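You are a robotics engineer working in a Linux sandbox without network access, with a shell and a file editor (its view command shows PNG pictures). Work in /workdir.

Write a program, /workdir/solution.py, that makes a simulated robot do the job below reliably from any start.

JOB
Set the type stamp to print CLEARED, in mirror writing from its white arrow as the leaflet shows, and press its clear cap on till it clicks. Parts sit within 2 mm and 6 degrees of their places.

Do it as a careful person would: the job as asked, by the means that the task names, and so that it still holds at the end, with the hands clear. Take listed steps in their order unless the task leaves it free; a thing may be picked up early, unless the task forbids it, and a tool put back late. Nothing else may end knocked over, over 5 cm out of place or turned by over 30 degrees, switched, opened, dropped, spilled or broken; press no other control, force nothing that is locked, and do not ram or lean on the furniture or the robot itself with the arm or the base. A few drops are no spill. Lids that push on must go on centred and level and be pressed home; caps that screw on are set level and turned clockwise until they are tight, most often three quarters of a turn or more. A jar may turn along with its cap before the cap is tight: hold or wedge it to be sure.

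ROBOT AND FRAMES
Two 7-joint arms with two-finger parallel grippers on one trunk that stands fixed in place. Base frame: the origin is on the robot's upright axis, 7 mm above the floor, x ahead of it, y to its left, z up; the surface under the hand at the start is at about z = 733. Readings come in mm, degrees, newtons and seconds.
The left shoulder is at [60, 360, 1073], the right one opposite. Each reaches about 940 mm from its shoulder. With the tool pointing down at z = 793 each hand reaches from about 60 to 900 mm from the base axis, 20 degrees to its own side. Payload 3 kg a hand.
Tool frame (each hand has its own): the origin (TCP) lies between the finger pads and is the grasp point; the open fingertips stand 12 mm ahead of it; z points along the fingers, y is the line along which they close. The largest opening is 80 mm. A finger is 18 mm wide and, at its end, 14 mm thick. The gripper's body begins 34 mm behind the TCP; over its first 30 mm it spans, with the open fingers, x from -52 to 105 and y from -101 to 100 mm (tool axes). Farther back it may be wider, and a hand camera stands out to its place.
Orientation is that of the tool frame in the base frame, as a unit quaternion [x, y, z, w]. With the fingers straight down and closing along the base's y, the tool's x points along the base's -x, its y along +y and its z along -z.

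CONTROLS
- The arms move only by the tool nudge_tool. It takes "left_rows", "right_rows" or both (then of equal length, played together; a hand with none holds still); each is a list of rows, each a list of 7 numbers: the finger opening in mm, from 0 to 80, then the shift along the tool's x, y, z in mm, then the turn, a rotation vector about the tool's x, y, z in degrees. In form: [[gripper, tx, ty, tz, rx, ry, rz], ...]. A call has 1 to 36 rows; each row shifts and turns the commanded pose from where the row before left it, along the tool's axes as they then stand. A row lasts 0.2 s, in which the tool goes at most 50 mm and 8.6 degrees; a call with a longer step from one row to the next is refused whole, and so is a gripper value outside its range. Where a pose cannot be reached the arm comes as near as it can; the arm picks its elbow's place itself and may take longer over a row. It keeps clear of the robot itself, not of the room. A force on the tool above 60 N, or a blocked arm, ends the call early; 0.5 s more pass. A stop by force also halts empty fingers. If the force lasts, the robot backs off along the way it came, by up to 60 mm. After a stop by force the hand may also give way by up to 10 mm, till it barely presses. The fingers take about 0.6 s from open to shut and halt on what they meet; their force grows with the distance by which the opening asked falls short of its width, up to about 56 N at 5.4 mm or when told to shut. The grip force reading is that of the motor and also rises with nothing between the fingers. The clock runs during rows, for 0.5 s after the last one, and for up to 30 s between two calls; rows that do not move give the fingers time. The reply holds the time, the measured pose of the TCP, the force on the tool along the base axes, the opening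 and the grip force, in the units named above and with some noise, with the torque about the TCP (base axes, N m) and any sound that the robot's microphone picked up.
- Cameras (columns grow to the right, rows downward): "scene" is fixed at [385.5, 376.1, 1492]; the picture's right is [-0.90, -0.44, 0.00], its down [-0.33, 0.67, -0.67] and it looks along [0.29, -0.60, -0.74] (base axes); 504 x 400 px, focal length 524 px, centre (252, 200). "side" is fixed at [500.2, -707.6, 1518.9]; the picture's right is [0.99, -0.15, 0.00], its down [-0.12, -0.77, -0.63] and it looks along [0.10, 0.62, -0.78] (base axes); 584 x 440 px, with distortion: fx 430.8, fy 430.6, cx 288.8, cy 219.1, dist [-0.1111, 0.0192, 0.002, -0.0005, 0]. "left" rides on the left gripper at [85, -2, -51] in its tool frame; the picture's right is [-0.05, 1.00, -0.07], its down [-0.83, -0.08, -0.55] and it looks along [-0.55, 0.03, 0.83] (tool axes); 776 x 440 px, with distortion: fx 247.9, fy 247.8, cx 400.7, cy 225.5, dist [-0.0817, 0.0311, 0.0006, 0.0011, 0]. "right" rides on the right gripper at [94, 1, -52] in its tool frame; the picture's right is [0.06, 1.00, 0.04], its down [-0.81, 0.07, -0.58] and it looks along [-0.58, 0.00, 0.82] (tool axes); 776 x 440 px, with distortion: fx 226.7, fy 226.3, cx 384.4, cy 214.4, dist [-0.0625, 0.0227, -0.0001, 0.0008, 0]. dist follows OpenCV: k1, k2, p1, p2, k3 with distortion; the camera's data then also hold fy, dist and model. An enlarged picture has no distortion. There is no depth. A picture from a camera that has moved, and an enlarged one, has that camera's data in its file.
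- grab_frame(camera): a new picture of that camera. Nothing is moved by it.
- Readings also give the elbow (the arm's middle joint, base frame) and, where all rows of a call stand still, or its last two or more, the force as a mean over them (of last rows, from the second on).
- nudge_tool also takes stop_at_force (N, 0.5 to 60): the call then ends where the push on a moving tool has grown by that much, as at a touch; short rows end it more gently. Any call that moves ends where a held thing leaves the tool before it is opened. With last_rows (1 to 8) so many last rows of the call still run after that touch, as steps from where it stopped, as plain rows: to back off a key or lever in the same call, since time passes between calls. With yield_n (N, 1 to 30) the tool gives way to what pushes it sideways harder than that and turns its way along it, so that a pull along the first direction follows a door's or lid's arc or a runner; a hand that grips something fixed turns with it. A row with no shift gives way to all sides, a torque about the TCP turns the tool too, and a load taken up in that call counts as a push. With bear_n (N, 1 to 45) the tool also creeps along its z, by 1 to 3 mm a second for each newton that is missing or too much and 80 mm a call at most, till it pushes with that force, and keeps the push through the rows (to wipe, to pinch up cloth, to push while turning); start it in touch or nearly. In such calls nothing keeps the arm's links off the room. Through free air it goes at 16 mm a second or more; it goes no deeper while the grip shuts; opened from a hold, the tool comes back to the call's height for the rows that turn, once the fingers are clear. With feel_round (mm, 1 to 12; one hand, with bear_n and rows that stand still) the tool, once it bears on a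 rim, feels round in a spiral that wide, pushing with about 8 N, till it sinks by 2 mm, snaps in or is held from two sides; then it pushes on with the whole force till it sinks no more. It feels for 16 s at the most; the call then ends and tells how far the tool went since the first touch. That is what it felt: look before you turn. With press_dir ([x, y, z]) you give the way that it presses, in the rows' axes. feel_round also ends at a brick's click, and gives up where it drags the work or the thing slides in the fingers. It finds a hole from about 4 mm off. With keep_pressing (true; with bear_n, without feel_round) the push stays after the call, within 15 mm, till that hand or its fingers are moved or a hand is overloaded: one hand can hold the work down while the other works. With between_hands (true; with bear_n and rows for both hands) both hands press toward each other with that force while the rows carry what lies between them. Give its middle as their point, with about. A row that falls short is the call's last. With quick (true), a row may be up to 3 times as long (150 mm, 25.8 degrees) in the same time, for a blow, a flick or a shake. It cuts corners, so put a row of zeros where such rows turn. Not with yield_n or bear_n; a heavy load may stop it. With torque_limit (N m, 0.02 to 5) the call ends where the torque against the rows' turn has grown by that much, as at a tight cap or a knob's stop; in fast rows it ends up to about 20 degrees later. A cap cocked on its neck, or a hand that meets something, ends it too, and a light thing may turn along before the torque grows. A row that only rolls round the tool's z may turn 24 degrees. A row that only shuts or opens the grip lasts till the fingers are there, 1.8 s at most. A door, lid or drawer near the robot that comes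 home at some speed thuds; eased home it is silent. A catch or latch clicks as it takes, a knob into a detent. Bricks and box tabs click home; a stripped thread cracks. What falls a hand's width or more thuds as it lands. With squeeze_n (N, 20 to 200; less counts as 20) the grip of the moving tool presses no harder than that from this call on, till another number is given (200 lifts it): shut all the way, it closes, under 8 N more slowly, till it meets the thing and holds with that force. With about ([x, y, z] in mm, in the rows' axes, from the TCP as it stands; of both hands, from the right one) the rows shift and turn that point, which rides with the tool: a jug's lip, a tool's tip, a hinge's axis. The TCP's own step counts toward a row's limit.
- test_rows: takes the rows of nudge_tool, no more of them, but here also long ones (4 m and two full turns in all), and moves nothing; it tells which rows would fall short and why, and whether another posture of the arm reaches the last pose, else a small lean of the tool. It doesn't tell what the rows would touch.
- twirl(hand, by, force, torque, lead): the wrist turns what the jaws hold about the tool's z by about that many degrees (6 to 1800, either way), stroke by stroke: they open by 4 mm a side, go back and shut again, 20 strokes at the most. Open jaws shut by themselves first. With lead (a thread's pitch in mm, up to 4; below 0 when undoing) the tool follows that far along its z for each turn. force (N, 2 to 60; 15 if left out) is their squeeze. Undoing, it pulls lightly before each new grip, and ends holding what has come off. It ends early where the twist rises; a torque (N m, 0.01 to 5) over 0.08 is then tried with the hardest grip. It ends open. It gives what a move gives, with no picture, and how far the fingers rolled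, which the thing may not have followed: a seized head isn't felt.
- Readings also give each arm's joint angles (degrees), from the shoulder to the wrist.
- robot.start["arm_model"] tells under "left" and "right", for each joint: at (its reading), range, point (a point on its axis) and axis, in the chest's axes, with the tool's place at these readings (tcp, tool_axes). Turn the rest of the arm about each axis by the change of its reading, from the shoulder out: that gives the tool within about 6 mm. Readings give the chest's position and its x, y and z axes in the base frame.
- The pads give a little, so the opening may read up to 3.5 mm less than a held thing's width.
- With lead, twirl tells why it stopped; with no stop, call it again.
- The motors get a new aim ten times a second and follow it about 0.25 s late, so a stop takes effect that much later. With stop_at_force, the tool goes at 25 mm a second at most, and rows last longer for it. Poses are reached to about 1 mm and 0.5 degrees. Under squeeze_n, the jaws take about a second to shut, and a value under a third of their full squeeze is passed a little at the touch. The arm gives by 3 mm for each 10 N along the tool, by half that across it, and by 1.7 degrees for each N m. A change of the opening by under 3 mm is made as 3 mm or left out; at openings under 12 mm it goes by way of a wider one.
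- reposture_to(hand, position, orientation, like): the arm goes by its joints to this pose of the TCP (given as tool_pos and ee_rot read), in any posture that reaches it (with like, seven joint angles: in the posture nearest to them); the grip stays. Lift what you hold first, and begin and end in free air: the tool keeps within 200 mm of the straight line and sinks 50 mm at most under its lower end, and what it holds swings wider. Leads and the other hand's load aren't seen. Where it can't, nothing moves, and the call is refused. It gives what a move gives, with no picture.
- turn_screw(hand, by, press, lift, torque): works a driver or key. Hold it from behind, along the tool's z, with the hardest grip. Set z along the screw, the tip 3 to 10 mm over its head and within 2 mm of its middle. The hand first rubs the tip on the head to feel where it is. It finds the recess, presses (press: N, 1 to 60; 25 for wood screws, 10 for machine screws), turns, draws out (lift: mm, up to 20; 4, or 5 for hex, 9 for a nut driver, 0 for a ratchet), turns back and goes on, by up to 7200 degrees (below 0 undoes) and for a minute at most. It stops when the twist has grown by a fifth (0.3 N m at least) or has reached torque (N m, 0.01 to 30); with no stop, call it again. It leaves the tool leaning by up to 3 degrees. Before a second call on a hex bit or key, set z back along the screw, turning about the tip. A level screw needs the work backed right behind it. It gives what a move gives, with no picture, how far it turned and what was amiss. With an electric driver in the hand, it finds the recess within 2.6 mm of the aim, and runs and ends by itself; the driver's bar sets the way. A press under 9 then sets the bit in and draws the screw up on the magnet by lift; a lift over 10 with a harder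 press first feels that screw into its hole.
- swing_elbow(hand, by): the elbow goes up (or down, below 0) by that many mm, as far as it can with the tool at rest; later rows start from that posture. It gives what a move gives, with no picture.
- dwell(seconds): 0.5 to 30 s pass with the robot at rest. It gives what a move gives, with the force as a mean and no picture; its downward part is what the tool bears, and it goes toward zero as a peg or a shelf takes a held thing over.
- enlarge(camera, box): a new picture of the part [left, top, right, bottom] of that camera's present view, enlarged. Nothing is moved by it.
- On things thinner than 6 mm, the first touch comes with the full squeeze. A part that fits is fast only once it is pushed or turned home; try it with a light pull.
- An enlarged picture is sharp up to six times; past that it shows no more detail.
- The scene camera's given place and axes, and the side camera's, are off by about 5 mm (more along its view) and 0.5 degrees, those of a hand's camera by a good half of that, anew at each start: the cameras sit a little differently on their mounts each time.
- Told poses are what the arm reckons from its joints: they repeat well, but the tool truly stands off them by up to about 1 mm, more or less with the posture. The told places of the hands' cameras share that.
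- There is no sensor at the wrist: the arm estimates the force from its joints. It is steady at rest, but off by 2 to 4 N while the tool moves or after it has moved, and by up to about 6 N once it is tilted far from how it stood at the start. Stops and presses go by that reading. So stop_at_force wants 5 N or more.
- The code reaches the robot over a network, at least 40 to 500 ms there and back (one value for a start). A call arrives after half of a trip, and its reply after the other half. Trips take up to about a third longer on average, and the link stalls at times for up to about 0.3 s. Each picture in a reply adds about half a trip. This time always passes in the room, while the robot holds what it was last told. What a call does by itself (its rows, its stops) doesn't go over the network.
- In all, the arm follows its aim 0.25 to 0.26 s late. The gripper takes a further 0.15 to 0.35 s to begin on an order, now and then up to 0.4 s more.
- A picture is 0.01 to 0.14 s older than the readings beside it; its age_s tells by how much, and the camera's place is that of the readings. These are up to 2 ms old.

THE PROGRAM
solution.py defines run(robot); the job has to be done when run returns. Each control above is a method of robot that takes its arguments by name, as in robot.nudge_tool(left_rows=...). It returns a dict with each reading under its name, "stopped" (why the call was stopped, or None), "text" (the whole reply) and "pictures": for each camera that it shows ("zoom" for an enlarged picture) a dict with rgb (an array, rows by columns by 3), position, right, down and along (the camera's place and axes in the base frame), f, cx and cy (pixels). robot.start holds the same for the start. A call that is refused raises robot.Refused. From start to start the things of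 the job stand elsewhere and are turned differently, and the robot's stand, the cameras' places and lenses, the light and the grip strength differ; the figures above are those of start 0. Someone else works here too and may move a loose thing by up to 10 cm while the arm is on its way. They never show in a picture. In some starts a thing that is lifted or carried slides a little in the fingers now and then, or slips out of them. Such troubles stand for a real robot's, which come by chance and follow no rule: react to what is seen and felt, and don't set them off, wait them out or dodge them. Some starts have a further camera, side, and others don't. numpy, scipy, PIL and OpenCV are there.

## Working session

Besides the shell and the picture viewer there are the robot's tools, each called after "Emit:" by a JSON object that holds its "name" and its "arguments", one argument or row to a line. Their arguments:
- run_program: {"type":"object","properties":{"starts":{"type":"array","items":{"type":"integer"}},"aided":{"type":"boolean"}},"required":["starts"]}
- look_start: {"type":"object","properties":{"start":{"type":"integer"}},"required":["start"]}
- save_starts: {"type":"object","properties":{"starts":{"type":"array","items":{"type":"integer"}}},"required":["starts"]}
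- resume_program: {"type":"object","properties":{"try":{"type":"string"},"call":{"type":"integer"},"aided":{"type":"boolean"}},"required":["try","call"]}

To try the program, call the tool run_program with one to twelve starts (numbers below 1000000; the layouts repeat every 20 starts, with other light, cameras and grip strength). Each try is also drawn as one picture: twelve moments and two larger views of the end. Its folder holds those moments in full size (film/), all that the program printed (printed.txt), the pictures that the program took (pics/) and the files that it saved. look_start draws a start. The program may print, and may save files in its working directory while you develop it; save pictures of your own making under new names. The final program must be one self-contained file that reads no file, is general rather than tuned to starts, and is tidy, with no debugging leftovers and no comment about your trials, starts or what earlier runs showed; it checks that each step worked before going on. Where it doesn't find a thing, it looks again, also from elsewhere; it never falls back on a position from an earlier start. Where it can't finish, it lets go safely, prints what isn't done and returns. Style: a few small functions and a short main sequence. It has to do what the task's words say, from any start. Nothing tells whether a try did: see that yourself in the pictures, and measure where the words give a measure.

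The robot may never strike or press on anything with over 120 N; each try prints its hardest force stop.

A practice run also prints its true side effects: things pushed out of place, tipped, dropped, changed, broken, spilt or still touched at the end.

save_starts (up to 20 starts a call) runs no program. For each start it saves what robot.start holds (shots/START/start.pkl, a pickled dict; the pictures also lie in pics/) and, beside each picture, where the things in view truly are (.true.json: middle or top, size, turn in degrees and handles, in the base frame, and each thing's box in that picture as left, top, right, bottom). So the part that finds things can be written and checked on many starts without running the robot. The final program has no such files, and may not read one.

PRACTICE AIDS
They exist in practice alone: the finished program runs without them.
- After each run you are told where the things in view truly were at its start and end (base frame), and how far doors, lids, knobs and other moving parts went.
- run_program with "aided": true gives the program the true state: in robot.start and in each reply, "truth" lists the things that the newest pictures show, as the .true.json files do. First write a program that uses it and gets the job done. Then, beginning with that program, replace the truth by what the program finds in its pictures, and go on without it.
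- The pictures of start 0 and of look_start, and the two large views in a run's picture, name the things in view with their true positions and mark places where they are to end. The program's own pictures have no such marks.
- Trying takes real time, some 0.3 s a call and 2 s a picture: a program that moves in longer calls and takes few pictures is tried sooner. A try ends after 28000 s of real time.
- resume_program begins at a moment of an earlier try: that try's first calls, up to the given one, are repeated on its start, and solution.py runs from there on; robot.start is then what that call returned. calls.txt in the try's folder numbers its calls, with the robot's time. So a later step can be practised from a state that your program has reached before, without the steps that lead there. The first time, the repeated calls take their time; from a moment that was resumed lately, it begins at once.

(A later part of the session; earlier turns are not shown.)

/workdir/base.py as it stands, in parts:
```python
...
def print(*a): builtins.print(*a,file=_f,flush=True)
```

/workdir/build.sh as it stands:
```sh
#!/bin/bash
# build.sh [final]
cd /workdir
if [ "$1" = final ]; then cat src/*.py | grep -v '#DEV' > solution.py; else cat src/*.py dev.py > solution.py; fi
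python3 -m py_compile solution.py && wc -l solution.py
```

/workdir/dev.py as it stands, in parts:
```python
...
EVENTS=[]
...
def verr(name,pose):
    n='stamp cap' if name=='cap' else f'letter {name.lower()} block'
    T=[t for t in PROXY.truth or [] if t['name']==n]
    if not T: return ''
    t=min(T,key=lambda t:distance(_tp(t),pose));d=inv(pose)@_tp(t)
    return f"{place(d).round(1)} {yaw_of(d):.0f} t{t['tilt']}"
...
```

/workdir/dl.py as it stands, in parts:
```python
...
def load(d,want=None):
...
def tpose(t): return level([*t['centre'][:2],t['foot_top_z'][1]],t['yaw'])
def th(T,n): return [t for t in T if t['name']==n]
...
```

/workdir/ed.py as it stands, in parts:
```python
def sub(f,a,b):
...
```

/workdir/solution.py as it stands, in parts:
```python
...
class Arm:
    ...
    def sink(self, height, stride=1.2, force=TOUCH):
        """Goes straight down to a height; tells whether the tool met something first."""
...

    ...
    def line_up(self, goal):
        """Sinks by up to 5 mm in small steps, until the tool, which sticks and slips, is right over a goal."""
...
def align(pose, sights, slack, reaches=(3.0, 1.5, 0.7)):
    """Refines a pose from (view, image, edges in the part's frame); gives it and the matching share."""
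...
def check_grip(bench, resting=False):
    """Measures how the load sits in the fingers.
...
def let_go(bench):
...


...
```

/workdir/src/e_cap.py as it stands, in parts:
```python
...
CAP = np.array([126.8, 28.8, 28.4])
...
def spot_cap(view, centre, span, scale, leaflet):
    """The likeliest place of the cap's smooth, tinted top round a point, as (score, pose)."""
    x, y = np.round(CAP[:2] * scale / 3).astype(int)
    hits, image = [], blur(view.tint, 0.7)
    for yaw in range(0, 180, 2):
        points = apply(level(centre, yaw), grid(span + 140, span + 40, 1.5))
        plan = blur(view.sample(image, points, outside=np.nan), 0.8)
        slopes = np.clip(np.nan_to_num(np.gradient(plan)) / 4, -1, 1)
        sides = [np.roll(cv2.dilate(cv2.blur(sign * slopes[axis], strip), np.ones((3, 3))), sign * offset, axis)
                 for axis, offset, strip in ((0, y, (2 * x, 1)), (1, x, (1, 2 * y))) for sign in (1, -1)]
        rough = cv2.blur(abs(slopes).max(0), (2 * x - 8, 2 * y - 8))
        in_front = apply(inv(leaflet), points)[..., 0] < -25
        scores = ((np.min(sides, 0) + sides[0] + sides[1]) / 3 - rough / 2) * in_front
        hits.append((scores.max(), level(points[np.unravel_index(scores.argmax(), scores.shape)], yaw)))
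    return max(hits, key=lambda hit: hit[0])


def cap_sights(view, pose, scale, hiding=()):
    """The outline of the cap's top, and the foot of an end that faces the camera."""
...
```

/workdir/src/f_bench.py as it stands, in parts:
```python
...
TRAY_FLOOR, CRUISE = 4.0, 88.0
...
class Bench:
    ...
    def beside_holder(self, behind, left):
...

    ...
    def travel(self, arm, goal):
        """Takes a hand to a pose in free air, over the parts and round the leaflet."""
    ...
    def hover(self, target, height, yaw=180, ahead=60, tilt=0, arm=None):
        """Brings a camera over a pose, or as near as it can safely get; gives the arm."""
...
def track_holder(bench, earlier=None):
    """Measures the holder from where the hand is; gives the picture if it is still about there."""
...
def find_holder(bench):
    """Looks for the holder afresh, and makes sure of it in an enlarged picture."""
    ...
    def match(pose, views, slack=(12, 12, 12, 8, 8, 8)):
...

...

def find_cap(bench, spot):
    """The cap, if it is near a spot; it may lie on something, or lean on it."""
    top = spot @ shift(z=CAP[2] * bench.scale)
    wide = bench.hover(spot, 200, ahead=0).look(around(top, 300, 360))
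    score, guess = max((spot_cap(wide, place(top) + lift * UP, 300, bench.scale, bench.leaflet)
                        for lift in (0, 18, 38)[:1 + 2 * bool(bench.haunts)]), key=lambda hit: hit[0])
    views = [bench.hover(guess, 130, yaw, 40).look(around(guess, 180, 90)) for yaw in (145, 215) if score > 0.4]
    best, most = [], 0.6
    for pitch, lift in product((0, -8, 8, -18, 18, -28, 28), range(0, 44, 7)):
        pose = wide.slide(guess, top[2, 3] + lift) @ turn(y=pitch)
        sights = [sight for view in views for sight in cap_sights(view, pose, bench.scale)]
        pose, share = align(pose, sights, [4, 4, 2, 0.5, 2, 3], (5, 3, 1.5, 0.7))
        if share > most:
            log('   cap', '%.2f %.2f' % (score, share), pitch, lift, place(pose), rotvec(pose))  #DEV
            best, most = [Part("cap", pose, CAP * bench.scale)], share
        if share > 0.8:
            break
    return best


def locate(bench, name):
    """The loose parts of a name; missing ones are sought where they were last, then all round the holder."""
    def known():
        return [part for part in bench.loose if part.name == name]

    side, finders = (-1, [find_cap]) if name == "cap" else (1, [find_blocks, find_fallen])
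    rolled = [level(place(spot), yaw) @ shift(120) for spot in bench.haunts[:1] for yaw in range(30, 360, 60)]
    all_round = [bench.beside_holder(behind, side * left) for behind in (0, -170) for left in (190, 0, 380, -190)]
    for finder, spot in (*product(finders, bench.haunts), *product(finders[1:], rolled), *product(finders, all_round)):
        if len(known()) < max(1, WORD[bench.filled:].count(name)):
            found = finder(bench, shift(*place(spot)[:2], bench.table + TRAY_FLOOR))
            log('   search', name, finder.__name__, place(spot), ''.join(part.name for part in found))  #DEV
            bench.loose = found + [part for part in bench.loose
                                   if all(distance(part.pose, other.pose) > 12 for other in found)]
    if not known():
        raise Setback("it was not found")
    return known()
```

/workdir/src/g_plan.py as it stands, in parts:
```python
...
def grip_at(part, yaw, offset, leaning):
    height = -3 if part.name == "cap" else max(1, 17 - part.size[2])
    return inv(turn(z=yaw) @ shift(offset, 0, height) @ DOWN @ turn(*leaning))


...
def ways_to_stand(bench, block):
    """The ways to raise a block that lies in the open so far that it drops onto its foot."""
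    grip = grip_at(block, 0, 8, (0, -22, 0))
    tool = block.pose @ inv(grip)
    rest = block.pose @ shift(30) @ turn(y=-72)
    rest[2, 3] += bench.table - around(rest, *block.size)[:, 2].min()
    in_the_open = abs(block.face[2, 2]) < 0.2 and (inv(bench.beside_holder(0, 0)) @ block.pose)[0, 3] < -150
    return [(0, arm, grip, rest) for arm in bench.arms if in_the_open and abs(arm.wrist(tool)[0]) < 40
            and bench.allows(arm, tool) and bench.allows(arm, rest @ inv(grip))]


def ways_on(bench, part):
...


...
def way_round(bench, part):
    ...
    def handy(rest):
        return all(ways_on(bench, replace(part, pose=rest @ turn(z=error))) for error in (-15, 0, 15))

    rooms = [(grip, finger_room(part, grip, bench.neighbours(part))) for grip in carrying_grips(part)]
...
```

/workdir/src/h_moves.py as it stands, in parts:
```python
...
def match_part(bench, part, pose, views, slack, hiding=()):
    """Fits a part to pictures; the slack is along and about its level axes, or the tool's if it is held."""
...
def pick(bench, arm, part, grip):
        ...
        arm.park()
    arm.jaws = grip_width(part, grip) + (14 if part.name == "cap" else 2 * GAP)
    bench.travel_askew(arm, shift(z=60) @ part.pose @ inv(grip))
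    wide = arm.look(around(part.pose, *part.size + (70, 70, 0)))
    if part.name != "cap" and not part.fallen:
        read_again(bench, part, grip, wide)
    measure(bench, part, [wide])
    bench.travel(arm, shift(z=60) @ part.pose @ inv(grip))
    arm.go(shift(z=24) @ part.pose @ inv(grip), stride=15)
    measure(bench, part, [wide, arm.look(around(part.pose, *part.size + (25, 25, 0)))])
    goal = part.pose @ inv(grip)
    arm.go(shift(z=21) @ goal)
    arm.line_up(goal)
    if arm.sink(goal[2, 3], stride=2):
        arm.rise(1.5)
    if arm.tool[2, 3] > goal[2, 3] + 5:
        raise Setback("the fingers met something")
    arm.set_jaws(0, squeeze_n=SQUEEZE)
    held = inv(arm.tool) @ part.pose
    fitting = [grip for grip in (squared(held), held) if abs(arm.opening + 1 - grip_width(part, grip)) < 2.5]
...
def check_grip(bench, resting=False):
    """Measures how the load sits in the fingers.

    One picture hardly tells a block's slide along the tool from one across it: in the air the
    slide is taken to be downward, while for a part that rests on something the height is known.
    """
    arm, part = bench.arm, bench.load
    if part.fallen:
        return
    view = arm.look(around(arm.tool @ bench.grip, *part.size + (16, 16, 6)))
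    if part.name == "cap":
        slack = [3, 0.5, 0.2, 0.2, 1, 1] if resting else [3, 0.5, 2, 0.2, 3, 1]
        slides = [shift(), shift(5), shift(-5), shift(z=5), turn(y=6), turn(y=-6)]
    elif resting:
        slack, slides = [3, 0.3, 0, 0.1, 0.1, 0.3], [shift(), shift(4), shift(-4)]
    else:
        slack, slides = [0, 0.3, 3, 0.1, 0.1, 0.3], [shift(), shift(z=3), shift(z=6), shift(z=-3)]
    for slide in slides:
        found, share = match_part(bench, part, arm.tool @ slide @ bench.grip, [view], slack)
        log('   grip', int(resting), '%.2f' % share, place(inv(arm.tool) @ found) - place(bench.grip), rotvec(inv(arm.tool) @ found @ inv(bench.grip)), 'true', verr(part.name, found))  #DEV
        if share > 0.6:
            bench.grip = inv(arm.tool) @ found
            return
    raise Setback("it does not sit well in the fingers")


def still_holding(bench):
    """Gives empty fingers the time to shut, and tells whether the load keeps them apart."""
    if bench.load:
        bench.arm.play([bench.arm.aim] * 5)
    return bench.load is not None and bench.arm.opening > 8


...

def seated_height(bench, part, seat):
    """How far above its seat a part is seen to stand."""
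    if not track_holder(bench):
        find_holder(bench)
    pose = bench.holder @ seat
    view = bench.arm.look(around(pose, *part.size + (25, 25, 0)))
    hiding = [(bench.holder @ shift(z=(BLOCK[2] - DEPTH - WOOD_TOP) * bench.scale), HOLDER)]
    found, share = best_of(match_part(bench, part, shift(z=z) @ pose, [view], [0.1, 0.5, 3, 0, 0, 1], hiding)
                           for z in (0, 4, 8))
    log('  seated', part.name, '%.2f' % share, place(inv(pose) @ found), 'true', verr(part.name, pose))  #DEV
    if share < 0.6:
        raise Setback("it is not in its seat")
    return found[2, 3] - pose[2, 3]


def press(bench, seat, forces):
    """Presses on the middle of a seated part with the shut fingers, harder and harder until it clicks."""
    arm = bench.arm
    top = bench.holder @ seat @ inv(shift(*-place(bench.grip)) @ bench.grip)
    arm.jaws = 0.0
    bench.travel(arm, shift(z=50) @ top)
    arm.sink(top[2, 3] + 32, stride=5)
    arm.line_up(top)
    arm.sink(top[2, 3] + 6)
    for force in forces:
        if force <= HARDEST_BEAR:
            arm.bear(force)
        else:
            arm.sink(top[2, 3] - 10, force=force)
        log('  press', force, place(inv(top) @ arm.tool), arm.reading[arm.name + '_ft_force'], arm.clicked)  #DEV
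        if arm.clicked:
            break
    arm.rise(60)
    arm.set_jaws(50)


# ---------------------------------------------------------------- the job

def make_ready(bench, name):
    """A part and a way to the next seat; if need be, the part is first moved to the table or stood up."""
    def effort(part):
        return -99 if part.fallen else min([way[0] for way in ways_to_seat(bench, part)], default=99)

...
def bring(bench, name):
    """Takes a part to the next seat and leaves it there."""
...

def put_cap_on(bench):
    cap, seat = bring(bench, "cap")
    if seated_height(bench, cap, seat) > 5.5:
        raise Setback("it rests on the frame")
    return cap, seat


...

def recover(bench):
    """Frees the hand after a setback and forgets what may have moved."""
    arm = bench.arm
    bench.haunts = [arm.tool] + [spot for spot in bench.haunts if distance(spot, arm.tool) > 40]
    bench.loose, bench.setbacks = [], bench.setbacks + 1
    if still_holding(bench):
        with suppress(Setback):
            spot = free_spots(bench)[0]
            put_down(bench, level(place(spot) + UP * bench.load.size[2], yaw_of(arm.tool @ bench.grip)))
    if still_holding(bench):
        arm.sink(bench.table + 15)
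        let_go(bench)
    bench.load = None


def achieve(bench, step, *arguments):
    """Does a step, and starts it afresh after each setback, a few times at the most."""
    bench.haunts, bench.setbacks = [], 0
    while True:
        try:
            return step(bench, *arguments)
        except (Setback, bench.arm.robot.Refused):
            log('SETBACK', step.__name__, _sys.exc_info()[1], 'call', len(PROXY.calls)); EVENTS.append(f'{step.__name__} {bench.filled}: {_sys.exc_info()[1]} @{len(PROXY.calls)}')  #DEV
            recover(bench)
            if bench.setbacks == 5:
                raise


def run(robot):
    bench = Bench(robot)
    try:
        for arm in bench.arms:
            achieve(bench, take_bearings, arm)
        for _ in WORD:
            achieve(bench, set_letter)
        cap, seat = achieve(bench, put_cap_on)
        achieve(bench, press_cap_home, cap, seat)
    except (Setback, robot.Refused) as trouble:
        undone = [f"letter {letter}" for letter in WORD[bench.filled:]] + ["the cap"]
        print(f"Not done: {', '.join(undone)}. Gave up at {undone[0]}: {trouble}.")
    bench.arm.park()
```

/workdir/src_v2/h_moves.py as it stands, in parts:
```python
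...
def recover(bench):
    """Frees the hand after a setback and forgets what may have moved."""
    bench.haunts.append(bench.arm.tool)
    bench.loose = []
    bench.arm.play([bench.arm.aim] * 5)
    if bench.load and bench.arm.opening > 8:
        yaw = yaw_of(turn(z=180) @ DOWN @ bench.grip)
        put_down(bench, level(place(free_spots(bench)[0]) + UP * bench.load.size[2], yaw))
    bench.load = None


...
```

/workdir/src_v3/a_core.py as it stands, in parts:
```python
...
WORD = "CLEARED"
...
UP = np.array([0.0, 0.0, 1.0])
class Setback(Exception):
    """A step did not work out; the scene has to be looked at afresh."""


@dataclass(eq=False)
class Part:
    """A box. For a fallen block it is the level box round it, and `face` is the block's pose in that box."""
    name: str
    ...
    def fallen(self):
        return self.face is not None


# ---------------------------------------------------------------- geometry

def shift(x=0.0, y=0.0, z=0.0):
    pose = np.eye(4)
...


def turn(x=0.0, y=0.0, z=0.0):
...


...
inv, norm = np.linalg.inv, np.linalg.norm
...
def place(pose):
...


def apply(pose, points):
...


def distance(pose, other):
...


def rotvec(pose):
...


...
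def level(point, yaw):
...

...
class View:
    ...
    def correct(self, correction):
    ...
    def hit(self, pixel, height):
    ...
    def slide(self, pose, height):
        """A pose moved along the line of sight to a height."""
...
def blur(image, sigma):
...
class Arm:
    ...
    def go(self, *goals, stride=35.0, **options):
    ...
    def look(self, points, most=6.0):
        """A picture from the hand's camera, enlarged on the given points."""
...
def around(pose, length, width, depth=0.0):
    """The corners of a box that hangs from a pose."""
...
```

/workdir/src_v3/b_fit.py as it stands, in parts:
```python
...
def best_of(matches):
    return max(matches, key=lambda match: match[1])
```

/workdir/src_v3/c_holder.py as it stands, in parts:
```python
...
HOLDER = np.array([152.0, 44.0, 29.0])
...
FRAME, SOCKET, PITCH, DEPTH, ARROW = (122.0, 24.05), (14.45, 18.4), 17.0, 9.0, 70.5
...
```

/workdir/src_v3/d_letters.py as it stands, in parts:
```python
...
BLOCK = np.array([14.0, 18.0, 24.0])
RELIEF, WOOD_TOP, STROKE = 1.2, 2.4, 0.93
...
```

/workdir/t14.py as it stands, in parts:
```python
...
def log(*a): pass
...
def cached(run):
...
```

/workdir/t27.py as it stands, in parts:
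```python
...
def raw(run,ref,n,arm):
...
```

```bash
cd /workdir && python3 - <<'E'
from ed import sub
sub('a_core.py','''    """A step did not work out; the scene has to be looked at afresh."""
''','''    """A step did not work out; the scene has to be looked at afresh."""


class Lost(Setback):
    """A part was not found anywhere."""
''')
sub('a_core.py','''        return self.face is not None
''','''        return self.face is not None

    @property
    def lying(self):
        return self.fallen and abs(self.face[2, 2]) < 0.2
''')
sub('g_plan.py','''max(1, 17 - part.size[2])''','''max(-1, 17 - part.size[2])''')
sub('g_plan.py','''    in_the_open = abs(block.face[2, 2]) < 0.2 and (inv''','''    in_the_open = block.lying and (inv''')
sub('g_plan.py','''        return all(ways_on(bench, replace(part, pose=rest @ turn(z=error))) for error in (-15, 0, 15))
''','''        yet_to_settle = part.fallen and not part.lying
        return yet_to_settle or all(ways_on(bench, replace(part, pose=rest @ turn(z=off))) for off in (-15, 0, 15))
''')
sub('h_moves.py','''    arm.go(shift(z=24) @ part.pose''','''    arm.go(shift(z=26) @ part.pose''')
sub('h_moves.py','''    arm.go(shift(z=21) @ goal)''','''    arm.go(shift(z=23) @ goal)''')
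s=open('src/h_moves.py').read()
a=s.index('''    if part.name == "cap":
        slack = [3, 0.5, 0.2''');b=s.index('def still_holding')
s=s[:a]+'''    if part.name == "cap":
        slack = [3, 0.5, 2, 0.2, 3, 1]
        slides = [shift(x, 0, z) @ turn(y=pitch) for x, z, pitch in product((0, 5, -5), (0, 6), (0, 6, -6))]
    elif resting:
        slack, slides = [3, 0.3, 0, 0.1, 0.1, 0.3], [shift(x) for x in (0, 4, -4)]
    else:
        slack, slides = [0, 0.3, 3, 0.1, 0.1, 0.3], [shift(z=z) for z in (0, 3, 6, -3)]
    matches = [match_part(bench, part, arm.tool @ slide @ bench.grip, [view], slack) for slide in slides]
    found, share = first_good(matches)
    log('   grip', int(resting), '%.2f' % share, place(inv(arm.tool) @ found) - place(bench.grip), rotvec(inv(arm.tool) @ found @ inv(bench.grip)), 'true', verr(part.name, found))  #DEV
    if share < 0.55:
        raise Setback("it does not sit well in the fingers")
    bench.grip = inv(arm.tool) @ found


'''+s[b:]
a=s.index('def seated_height');b=s.index('def press(')
s=s[:a]+'''def seated_height(bench, part, seat):
    """How far above its seat a part's higher end is seen to stand."""
    if not track_holder(bench):
        find_holder(bench)
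    pose = bench.holder @ seat
    view = bench.arm.look(around(pose, *part.size + (25, 25, 0)))
    hiding = [(bench.holder @ shift(z=(BLOCK[2] - DEPTH - WOOD_TOP) * bench.scale), HOLDER)]
    slack, lifts = [0.1, 0.5, 3, 0, 0, 1], [shift(z=z) for z in (0, 4, 8)]
    if part.name == "cap":
        slack, lifts = [1, 0.5, 3, 0, 2, 1], lifts + [shift(3 * end, 0, 4) @ turn(y=4 * end) for end in (-1, 1)]
    found, share = first_good([match_part(bench, part, pose @ lift, [view], slack, hiding) for lift in lifts])
    log('  seated', part.name, '%.2f' % share, place(inv(pose) @ found), rotvec(inv(pose) @ found), 'true', verr(part.name, pose))  #DEV
    if share < 0.55:
        raise Setback("it is not in its seat")
    return around(found, *part.size)[:, 2].max() - pose[2, 3]


'''+s[b:]
a=s.index('def put_cap_on');b=s.index('def recover(')
s=s[:a]+'''def fit_cap(bench):
    cap, seat = bring(bench, "cap")
    if not bench.arm.clicked and seated_height(bench, cap, seat) > 6:
        raise Setback("it rests on the frame")
    for forces in ([15, 25, 35, 45], [52]):
        press(bench, seat, forces)
        if bench.arm.clicked:
            return cap, seat
    raise Setback("it did not click")


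def check_cap(bench, cap, seat):
    bench.travel(bench.arm, shift(z=50 + 10 * bench.setbacks) @ bench.holder @ seat @ inv(bench.grip))
    if seated_height(bench, cap, seat) > 4.5:
        raise Setback("it is not home")


'''+s[b:]
open('src/h_moves.py','w').write(s)
sub('h_moves.py','''        cap, seat = achieve(bench, put_cap_on)
        achieve(bench, press_cap_home, cap, seat)''','''        cap, seat = achieve(bench, fit_cap)
        achieve(bench, check_cap, cap, seat)''')
sub('h_moves.py','''    bench.loose, bench.setbacks = [], bench.setbacks + 1
''','''    bench.loose = []
''')
sub('h_moves.py','''        except (Setback, bench.arm.robot.Refused):
''','''        except (Setback, bench.arm.robot.Refused) as trouble:
''')
sub('h_moves.py','''            recover(bench)
            if bench.setbacks == 5:
''','''            bench.setbacks += 3 if isinstance(trouble, Lost) else 1
            recover(bench)
            if bench.setbacks >= PATIENCE:
''')
sub('h_moves.py','''# ---------------------------------------------------------------- the job

''','''# ---------------------------------------------------------------- the job

PATIENCE = 9


''')
sub('f_bench.py','''        raise Setback("it was not found")''','''        raise Lost("it was not found")''')
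sub('b_fit.py','''    return max(matches, key=lambda match: match[1])
''','''    return max(matches, key=lambda match: match[1])


def first_good(matches):
    """Of matches listed from the likeliest on, the first that is about as good as the best."""
    return next(match for match in matches if match[1] > best_of(matches)[1] - 0.06)
''')
E
cat > t29.py <<'E'
from t27 import *
dl.log=lambda *a:LOG.append(a);dl.verr=lambda *a:''
def test(B,v1,v2,hold,op):
    global LOG;LOG=[]
    B.filled=7;B.load=None;B.arm.opening=op;B.arm.tool=v1.tool;it=iter((v1,v2));B.arm.look=lambda *a:next(it)
    B.holder=hold
    try: h=seated_height(B,Part('cap',np.eye(4),CAP*B.scale),B.seat(7))
    except Exception as e: h=-99
    return 'h %.1f %s %s p%.1f'%(h,LOG[-1][2],LOG[-1][3].round(1),LOG[-1][4][1]) if len(LOG)>1 else 'X'
B=cached('026_start109')
for a,b,x,op in ((348,349,727,36),(364,365,727,50),(372,373,727,50),(404,405,729,50)):
    print('109 bad',test(B,*[raw('025_start109','026_start109',n,'right') for n in (a,b)],level([x,-34.5,760.5],-170),op))
for d in sorted(glob.glob('runs/021_*')+glob.glob('runs/026_*')):
    run=d[5:];B=cached(run);V=load(run,lambda t,n:'seated_height' in t and 'cap' in t);out=[]
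    for v in V: v.correct(B.corr[v.arm])
    for v1,v2 in zip(V[::2],V[1::2]):
        h=tpose(th(v1.truth,'stamp holder')[0]);h[2,3]=B.holder[2,3]
        out.append(test(B,v1,v2,h,v1.opening))
    print(run,' | '.join(out))
E
python3 t29.py
```

```text
109 bad h 9.4 1.00 [-5.   0.3  5.3] p-3.6
109 bad h 9.4 1.00 [-5.4 -0.2  5.1] p-3.8
109 bad h 8.6 0.96 [ 1.3 -0.2  5.2] p-2.9
109 bad h 8.2 0.94 [ 1.5 -0.2  5.1] p-2.7
021_start60 h 3.7 0.91 [-0.7  0.3  2.8] p0.8 | h 2.1 0.94 [-0.9  0.1  1.2] p0.8
021_start62 h 2.9 0.98 [3.3 0.1 1.2] p1.6 | h 1.0 0.93 [-0.4  0.   0.7] p0.3
021_start64 h 2.0 1.00 [-0.3  0.1  1.6] p0.4 | h 0.7 0.98 [-0.2  0.   0.1] p0.5
021_start66 h 2.5 0.96 [-0.7 -0.2  1.9] p0.5 | h 1.4 0.93 [-0.4 -0.1  0.8] p0.5
021_start67 h 1.7 1.00 [-0.   0.1  1.6] p0.1 | h 0.7 1.00 [-0.4  0.1  0.6] p0.1
021_start68 h 2.8 0.96 [-0.5 -0.4  2. ] p0.6 | h 1.9 0.93 [-0.5 -0.   1. ] p0.8
021_start69 h 2.6 0.93 [0.2 0.3 1.8] p0.7 | h 1.4 0.98 [-0.3  0.1  0.6] p0.7
021_start70 h 2.4 1.00 [-0.7 -0.   1.9] p0.5 | h 1.4 1.00 [-0.5  0.1  0.8] p0.6
021_start71 h 2.6 0.98 [-0.5 -0.   1.9] p0.6 | h 1.7 0.93 [-0.5 -0.   0.9] p0.7
021_start73 h 1.4 1.00 [-0.4 -0.2  1.3] p0.1 | h -0.0 0.98 [-0.1  0.3 -0.1] p-0.1
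021_start76 h 1.9 1.00 [-1.1 -0.1  1.9] p0.0 | h 1.3 1.00 [-1.1 -0.   1.1] p0.1
021_start77 h 2.4 1.00 [0.  0.1 1. ] p1.2 | h 0.9 0.98 [-0.2  0.1  0.5] p0.4
026_start102 h 1.9 1.00 [-0.3 -0.1  1.4] p0.4 | h 0.6 1.00 [-0.3 -0.   0.3] p0.3
026_start109 h 1.7 1.00 [-0.5 -0.1  1.4] p0.2 | h 0.8 1.00 [-0.4  0.   0.5] p0.3
```

```bash
cd /workdir && cat > mis.py <<'E'

# practice harness: misplaces parts on purpose to exercise the recovery
_lower_into=lower_into;_done=set()
def lower_into(bench,seat):
    arm=bench.arm;rng=np.random.default_rng(int(abs(bench.holder[0,3])*1000)%100000)
    if bench.filled in (0,3,7) and bench.filled not in _done:
        _done.add(bench.filled);EVENTS.append('MIS')
        off=shift(3*rng.choice([-1,1])) if bench.filled==7 else shift(-4 if bench.filled else 0)@turn(z=25*rng.choice([-1,1]))
        top=bench.holder@seat@off@inv(bench.grip)
        bench.travel(arm,shift(z=45)@top);check_grip(bench);top=bench.holder@seat@off@inv(bench.grip)
        arm.go(shift(z=35)@top);arm.line_up(top);arm.sink(top[2,3]+10)
        if bench.filled==7: return
        let_go(bench);raise Setback('test')
    return _lower_into(bench,seat)
E
./build.sh; cat mis.py >> solution.py
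```

```text
1385 solution.py
```

Emit:
{"name": "run_program", "arguments": {
  "starts": [102,109,44,53],
  "aided": true
}}

```text
start 102: the program ran to its end; ended at 1021 s after 656 calls; force stops 0; side effects: none; picture: runs/028_start102/film.png
truly, at the start (base frame, mm): stamp holder middle [717.0, -43.0, 755.0], turned 19.0 degrees; letter c block middle [632.0, 167.0, 756.0], turned 122.0 degrees; letter l block middle [712.0, 156.0, 756.0], turned -110.0 degrees; letter e block middle [716.0, 256.0, 756.0], turned 36.0 degrees; letter a block middle [625.0, 244.0, 756.0], turned -166.0 degrees; letter r block middle [676.0, 158.0, 756.0], turned -89.0 degrees; letter e block middle [614.0, 210.0, 756.0], turned 152.0 degrees; letter d block middle [651.0, 197.0, 756.0], turned -58.0 degrees; stamp cap middle [752.0, -234.0, 759.0], turned -99.0 degrees; letter p block middle [671.0, 234.0, 756.0], turned -86.0 degrees; type tray middle [672.0, 189.0, 746.0], turned -89.0 degrees; letter b block middle [718.0, 189.0, 756.0], turned -92.0 degrees; cap tray middle [755.0, -226.0, 746.0], turned -87.0 degrees; type stamp leaflet middle [940.0, 113.0, 873.0], turned -85.0 degrees
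truly, at the end (base frame, mm): stamp holder middle [720.0, -44.0, 755.0], turned 19.0 degrees; letter c block middle [766.0, -29.0, 771.0], turned 19.0 degrees; letter l block middle [751.0, -34.0, 771.0], turned 19.0 degrees; letter e block middle [736.0, -39.0, 771.0], turned 18.0 degrees; letter a block middle [721.0, -45.0, 771.0], turned 19.0 degrees; letter r block middle [705.0, -50.0, 771.0], turned 19.0 degrees; letter e block middle [689.0, -55.0, 771.0], turned 19.0 degrees; letter d block middle [674.0, -60.0, 771.0], turned 19.0 degrees; stamp cap middle [723.0, -44.0, 778.0], turned -161.0 degrees; letter p block middle [671.0, 234.0, 756.0], turned -86.0 degrees
Not done: the cap. Gave up at the cap: it was not found.
relay C; MIS; set_letter 0: test @89; fetch C; fC; fL; fE; MIS; set_letter 3: test @262; relay A; set_letter 3: it is no longer where it was seen @278; fetch A; fD; MIS; fit_cap 7: it rests on the frame @484; fit_cap 7: it was not found @536; relay cap; fit_cap 7: it is no longer where it was seen @572; fit_cap 7: it was not found @611; fit_cap 7: it was not found @654

start 109: the program ran to its end; ended at 1035 s after 569 calls; force stops 0; side effects: none; picture: runs/028_start109/film.png
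truly, at the start (base frame, mm): stamp holder middle [717.0, -36.0, 747.0], turned -170.0 degrees; letter c block middle [635.0, 206.0, 748.0], turned -81.0 degrees; letter l block middle [688.0, 166.0, 748.0], turned 135.0 degrees; letter e block middle [574.0, 220.0, 748.0], turned -172.0 degrees; letter a block middle [601.0, 128.0, 748.0], turned -174.0 degrees; letter r block middle [606.0, 167.0, 748.0], turned 55.0 degrees; letter e block middle [672.0, 239.0, 748.0], turned 169.0 degrees; letter d block middle [637.0, 149.0, 748.0], turned 125.0 degrees; stamp cap middle [809.0, -237.0, 750.0], turned -46.0 degrees; letter p block middle [633.0, 242.0, 748.0], turned -73.0 degrees; type tray middle [644.0, 198.0, 737.0], turned -76.0 degrees; letter b block middle [688.0, 209.0, 748.0], turned -79.0 degrees
truly, at the end (base frame, mm): stamp holder middle [717.0, -35.0, 747.0], turned -170.0 degrees; letter c block middle [667.0, -44.0, 764.0], turned -170.0 degrees; letter l block middle [684.0, -41.0, 764.0], turned -169.0 degrees; letter e block middle [700.0, -38.0, 764.0], turned -169.0 degrees; letter a block middle [717.0, -35.0, 764.0], turned -170.0 degrees; letter r block middle [734.0, -32.0, 764.0], turned -170.0 degrees; letter e block middle [751.0, -29.0, 764.0], turned -170.0 degrees; letter d block middle [768.0, -26.0, 764.0], turned -170.0 degrees; stamp cap middle [717.0, -35.0, 767.0], turned -170.0 degrees; letter p block middle [633.0, 242.0, 748.0], turned -73.0 degrees
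MIS; set_letter 0: test @55; fetch C; MIS; set_letter 3: test @204; fetch A; set_letter 4: the fingers met something @287; relay R; fR; relay E; relay cap; MIS; fit_cap 7: it rests on the frame @467; fit_cap 7: neither hand can get at it @475; fit_cap 7: neither hand can get at it @485; fit_cap 7: neither hand can get at it @495; fit_cap 7: neither hand can get at it @505; fit_cap 7: neither hand can get at it @515; fit_cap 7: neither hand can get at it @525

start 44: the program ran to its end; ended at 943 s after 601 calls; force stops 0; side effects: none; picture: runs/028_start44/film.png
truly, at the start (base frame, mm): stamp holder middle [750.0, 66.0, 756.0], turned 79.0 degrees; letter c block middle [666.0, 265.0, 758.0], turned 60.0 degrees; letter l block middle [704.0, 254.0, 758.0], turned 80.0 degrees; letter e block middle [664.0, 216.0, 758.0], turned -127.0 degrees; letter a block middle [620.0, 212.0, 758.0], turned -61.0 degrees; letter r block middle [663.0, 305.0, 758.0], turned 148.0 degrees; letter e block middle [608.0, 275.0, 758.0], turned -171.0 degrees; letter d block middle [629.0, 244.0, 758.0], turned 162.0 degrees; stamp cap middle [772.0, -176.0, 760.0], turned 100.0 degrees; letter p block middle [627.0, 305.0, 758.0], turned -56.0 degrees; cap tray middle [771.0, -166.0, 746.0], turned -73.0 degrees; type tray middle [651.0, 266.0, 747.0], turned -59.0 degrees; letter b block middle [690.0, 290.0, 758.0], turned -62.0 degrees
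truly, at the end (base frame, mm): stamp holder middle [757.0, 65.0, 756.0], turned 79.0 degrees; letter c block middle [767.0, 116.0, 774.0], turned 78.0 degrees; letter l block middle [764.0, 99.0, 774.0], turned 79.0 degrees; letter e block middle [760.0, 82.0, 774.0], turned 78.0 degrees; letter a block middle [757.0, 65.0, 774.0], turned 79.0 degrees; letter r block middle [754.0, 48.0, 774.0], turned 79.0 degrees; letter e block middle [750.0, 31.0, 774.0], turned 79.0 degrees; letter d block middle [746.0, 14.0, 774.0], turned 79.0 degrees; stamp cap middle [757.0, 65.0, 777.0], turned -101.0 degrees; letter p block middle [627.0, 305.0, 758.0], turned -56.0 degrees; type tray middle [651.0, 266.0, 747.0], turned -59.0 degrees; letter b block middle [690.0, 290.0, 758.0], turned -62.0 degrees
MIS; set_letter 0: test @56; fetch C; fC; relay A; MIS; set_letter 3: test @224; fetch A; fA; set_letter 4: it is no longer where it was seen @301; relay cap; MIS; fit_cap 7: it rests on the frame @449; fit_cap 7: it was not found @502; fit_cap 7: neither hand can get at it @516; fit_cap 7: neither hand can get at it @526; fit_cap 7: neither hand can get at it @548

start 53: the program ran to its end; ended at 923 s after 543 calls; force stops 0; side effects: none; picture: runs/028_start53/film.png
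truly, at the start (base frame, mm): stamp holder middle [566.0, 54.0, 754.0], turned 146.0 degrees; letter c block middle [599.0, 248.0, 755.0], turned 145.0 degrees; letter l block middle [648.0, 192.0, 755.0], turned 13.0 degrees; letter e block middle [548.0, 306.0, 755.0], turned -78.0 degrees; letter a block middle [551.0, 249.0, 755.0], turned -16.0 degrees; letter r block middle [603.0, 180.0, 755.0], turned 25.0 degrees; letter e block middle [537.0, 194.0, 755.0], turned -79.0 degrees; letter d block middle [669.0, 254.0, 755.0], turned 115.0 degrees; stamp cap middle [555.0, -146.0, 758.0], turned 105.0 degrees; letter p block middle [610.0, 279.0, 755.0], turned -97.0 degrees; letter b block middle [648.0, 226.0, 755.0], turned -103.0 degrees; type tray middle [603.0, 234.0, 744.0], turned -100.0 degrees; cap tray middle [566.0, -129.0, 744.0], turned -88.0 degrees; type stamp leaflet middle [807.0, -6.0, 871.0], turned -93.0 degrees
truly, at the end (base frame, mm): stamp holder middle [568.0, 55.0, 754.0], turned 145.0 degrees; letter c block middle [524.0, 85.0, 772.0], turned 146.0 degrees; letter l block middle [538.0, 75.0, 772.0], turned 146.0 degrees; letter e block middle [597.0, 35.0, 772.0], turned 145.0 degrees; letter a block middle [568.0, 55.0, 772.0], turned 145.0 degrees; letter r block middle [582.0, 45.0, 772.0], turned 145.0 degrees; letter e block middle [553.0, 65.0, 772.0], turned 145.0 degrees; letter d block middle [612.0, 25.0, 772.0], turned 145.0 degrees; stamp cap middle [568.0, 55.0, 774.0], turned 145.0 degrees; letter p block middle [610.0, 279.0, 755.0], turned -97.0 degrees; type tray middle [603.0, 234.0, 744.0], turned -100.0 degrees; letter b block middle [648.0, 226.0, 755.0], turned -103.0 degrees
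relay C; MIS; set_letter 0: test @83; fetch C; relay L; fL; fE; MIS; set_letter 3: test @258; fetch A; fA; fR; relay D; MIS; fit_cap 7: it rests on the frame @467
```

```bash
cd /workdir; for s in 109 44 102; do echo == $s; sed -n '/seated cap/,$p' runs/028_start$s/out.txt | grep -vE "clutter|holder" | sed -E 's/ +/ /g' | cut -c1-110 | head -22; done
```

```text
== 109
 seated cap 0.89 [-0.34 0.06 5.49] [-0. 3.21 -0.24] true [2.8 0.6 9.2] -180 t4
SETBACK fit_cap it rests on the frame call 467
 cap 0.70 0.64 0 28 [823.57 -69.3 787.54] [ -0.96 -1.51 100.16]
 search cap find_cap [712.1 -36.6 848.1] cap
SETBACK fit_cap neither hand can get at it call 475
 search cap find_cap [540.3 -69.5 931. ] 
 cap 0.73 0.68 0 21 [825.14 -82.86 788.8 ] [ -0.55 -1.28 100.33]
 search cap find_cap [823.57 -69.3 787.54] cap
SETBACK fit_cap neither hand can get at it call 485
 search cap find_cap [540. -69.6 931.2] 
 cap 0.73 0.63 0 7 [843.54 -78.01 766.49] [ 0.71 -0.3 100.59]
 search cap find_cap [825.14 -82.86 788.8 ] cap
SETBACK fit_cap neither hand can get at it call 495
 search cap find_cap [539.9 -69.2 931.9] 
 cap 0.69 0.62 0 7 [843.97 -75.52 765.54] [ 0.56 -0.46 100.58]
 search cap find_cap [843.54 -78.01 766.49] cap
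SETBACK fit_cap neither hand can get at it call 505
 search cap find_cap [540.2 -69.6 932.1] 
 cap 0.70 0.64 0 0 [847.34 -78.08 762.05] [ -0.4 -0.86 100.21]
 cap 0.70 0.65 0 7 [846.35 -74.16 762.36] [ -0.2 -0.71 100.26]
 search cap find_cap [843.97 -75.52 765.54] cap
SETBACK fit_cap neither hand can get at it call 515
== 44
 seated cap 1.00 [ 4.88 -0.05 5.01] [ 0.01 3.91 -0.34] true [ 3. -0.1 8.4] -1 t4
SETBACK fit_cap it rests on the frame call 449
 search cap find_cap [755.7 62.1 859.3] 
 search cap find_cap [597.86 1.8 771.08] 
 search cap find_cap [ 825.92 -111.57 741.49] 
 search cap find_cap [755.66 64.96 741.49] 
 search cap find_cap [ 896.17 -288.11 741.49] 
 search cap find_cap [685.41 241.5 741.49] 
 search cap find_cap [ 667.96 -174.43 741.49] 
 search cap find_cap [597.71 2.11 741.49] 
 search cap find_cap [ 738.21 -350.96 741.49] 
 search cap find_cap [527.46 178.64 741.49] 
SETBACK fit_cap it was not found call 502
 search cap find_cap [630.3 331.7 872.4] 
 cap 0.70 0.60 0 0 [859.14 39.33 775.35] [ -0.39 -0.76 111.86]
 cap 0.70 0.66 0 14 [849.94 41.19 782.68] [ -2.51 0.72 109.77]
 search cap find_cap [755.7 62.1 859.3] cap
SETBACK fit_cap neither hand can get at it call 516
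 search cap find_cap [589.7 -6. 942.1] 
 cap 0.61 0.61 0 7 [858.85 39.43 775.7 ] [ -0.27 0.91 111.18]
 search cap find_cap [849.94 41.19 782.68] cap
SETBACK fit_cap neither hand can get at it call 526
== 102
 seated cap 0.96 [ 3.19 -0.23 4.39] [-0.02 3.92 0.49] true [ 2.6 -0.9 8.7] -180 t4
SETBACK fit_cap it rests on the frame call 484
 search cap find_cap [722.6 -43.6 852.9] 
 search cap find_cap [ 751.95 -233.97 771.63] 
 search cap find_cap [ 736.48 -233.33 740.81] 
 search cap find_cap [720.25 -44.02 740.81] 
 search cap find_cap [ 752.71 -422.63 740.81] 
 search cap find_cap [704.02 145.28 740.81] 
 search cap find_cap [ 567.1 -247.85 740.81] 
 search cap find_cap [550.88 -58.54 740.81] 
 search cap find_cap [ 583.33 -437.15 740.81] 
 search cap find_cap [534.65 130.76 740.81] 
SETBACK fit_cap it was not found call 536
 search cap find_cap [668.2 257.7 870.7] 
 search cap find_cap [722.6 -43.6 852.9] 
 search cap find_cap [ 751.95 -233.97 771.63] 
 search cap find_cap [ 736.48 -233.33 740.81] 
 cap 0.64 0.65 0 42 [803.43 -27.01 815.75] [-1.69 0.41 93.79]
 search cap find_cap [720.25 -44.02 740.81] cap
 relay cap right lean 8 [550.88 -58.54 768.11] 113.79278296435616 call 570
 measure 0.41 [ 2.16 -2.52 -3.38] [ 0.21 -0.9 0.9 ] true [-12.3 84.3 -15.7] 104 t4
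SETBACK fit_cap it is no longer where it was seen call 572
```

```bash
cd /workdir && python3 - <<'E'
from ed import sub
sub('e_cap.py','''    hits, image = [], blur(view.tint, 0.7)
''','''    hits, image, eye = [], blur(view.tint, 0.7), apply(inv(leaflet), view.eye)
''')
sub('e_cap.py','''        in_front = apply(inv(leaflet), points)[..., 0] < -25
        scores = ((np.min(sides, 0) + sides[0] + sides[1]) / 3 - rough / 2) * in_front
''','''        rays = apply(inv(leaflet), points) - eye
        against_table = eye[0] - rays[..., 0] * eye[2] / rays[..., 2] < -20
        scores = ((np.min(sides, 0) + sides[0] + sides[1]) / 3 - rough / 2) * against_table
''')
s=open('src/f_bench.py').read()
a=s.index('def find_cap(');b=s.index('def locate(')
s=s[:a]+'''def confirm_cap(bench, wide, guess):
    """Looks from two more sides at what a wide picture showed; the cap may lie on something, or lean on it."""
    views = [bench.hover(guess, 130, yaw, 40).look(around(guess, 180, 90)) for yaw in (145, 215)]
    matches = []
    for pitch, lift in product((0, -8, 8, -18, 18, -28, 28), range(0, 44, 7)):
        pose = wide.slide(guess, bench.table + TRAY_FLOOR + CAP[2] * bench.scale + lift) @ turn(y=pitch)
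        sights = [sight for view in views for sight in cap_sights(view, pose, bench.scale)]
        matches.append(align(pose, sights, [4, 4, 2, 0.5, 2, 3], (5, 3, 1.5, 0.7)))
        if matches[-1][1] > 0.8:
            break
    return best_of(matches)


def find_cap(bench, spot):
    """The cap, if it is near a spot."""
    top = spot @ shift(z=CAP[2] * bench.scale)
    wide = bench.hover(spot, 200, ahead=0).look(around(top, 300, 360))
    score, seen = max((spot_cap(wide, place(top) + lift * UP, 300, bench.scale, bench.leaflet)
                       for lift in ((0, 18, 38) if bench.haunts else (0,))), key=lambda hit: hit[0])
    on_holder = bench.holder @ bench.seat(len(WORD))
    for guess, likely in ((seen, score > 0.4), (on_holder, distance(spot, on_holder) < 40)):
        pose, share = confirm_cap(bench, wide, guess) if likely else (guess, 0)
        log('   cap', '%.2f %.2f' % (score, share), place(pose), rotvec(pose))  #DEV
        if share > 0.6:
            return [Part("cap", pose, CAP * bench.scale)]
    return []


'''+s[b:]
open('src/f_bench.py','w').write(s)
s=open('src/h_moves.py').read()
a=s.index('def fit_cap(');b=s.index('def check_cap(')
s=s[:a]+'''def fit_cap(bench):
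    """Puts the cap on and presses it; one that sits cocked or does not click is put on afresh."""
    for _ in range(3):
        cap, seat = bring(bench, "cap")
        for forces in ([15, 25, 35, 45], [52]):
            if not bench.arm.clicked and seated_height(bench, cap, seat) > 6:
                EVENTS.append('cocked')  #DEV
                break
            press(bench, seat, forces)
            if bench.arm.clicked:
                return cap, seat
        bench.loose.append(cap)
    raise Impasse("it does not click home")


'''+s[b:]
open('src/h_moves.py','w').write(s)
sub('h_moves.py','''    return around(found, *part.size)[:, 2].max() - pose[2, 3]''','''    part.pose = found
    return around(found, *part.size)[:, 2].max() - pose[2, 3]''')
sub('a_core.py','''class Lost(Setback):
    """A part was not found anywhere."""''','''class Impasse(Setback):
    """A setback after many looks or tries, which is not worth many more."""''')
sub('f_bench.py','raise Lost(','raise Impasse(')
sub('h_moves.py','isinstance(trouble, Lost)','isinstance(trouble, Impasse)')
E
cat > t30.py <<'E'
from t14 import *
for d in sorted(glob.glob('runs/021_*')+glob.glob('runs/028_*')+glob.glob('runs/017_*')):
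    run=d[5:];B=cached(run);V=load(run,lambda t,n:'find_cap' in t)
    v=V[0];v.correct(B.corr[v.arm]);top=B.beside_holder(0,-190)@shift(z=4+CAP[2]*B.scale)
    s,g=spot_cap(v,place(top),300,B.scale,B.leaflet);T=th(v.truth,'stamp cap')
    print(run[4:],'%.2f'%s,'%.0f'%distance(g,tpose(T[0])) if T else '-','leaf %.0f'%(inv(B.leaflet)@g)[0,3],end=' | ')
E
timeout 550 python3 t30.py; sed -i 's/in (0,3,7) and/in (7,) and/' mis.py; ./build.sh; cat mis.py >> solution.py
```

```text
start45 0.71 1 leaf -130 | start52 0.81 2 leaf -83 | start54 0.53 1 leaf -103 | start55 0.52 1 leaf -146 | start58 0.88 2 leaf -178 | start59 0.87 2 leaf -197 | start61 0.52 4 leaf -137 | start63 0.83 1 leaf -122 | start60 0.91 2 leaf -150 | start62 0.59 3 leaf -117 | start64 0.81 2 leaf -166 | start66 0.78 2 leaf -100 | start67 0.81 4 leaf -157 | start68 0.76 2 leaf -152 | start69 0.77 1 leaf -70 | start70 0.66 2 leaf -104 | start71 0.86 2 leaf -205 | start73 0.83 2 leaf -145 | start76 0.65 2 leaf -70 | start77 0.84 0 leaf -200 | start102 0.77 3 leaf -121 | start109 0.72 1 leaf -70 | start44 0.80 3 leaf -167 | start53 0.80 1 leaf -146 | 1399 solution.py
```

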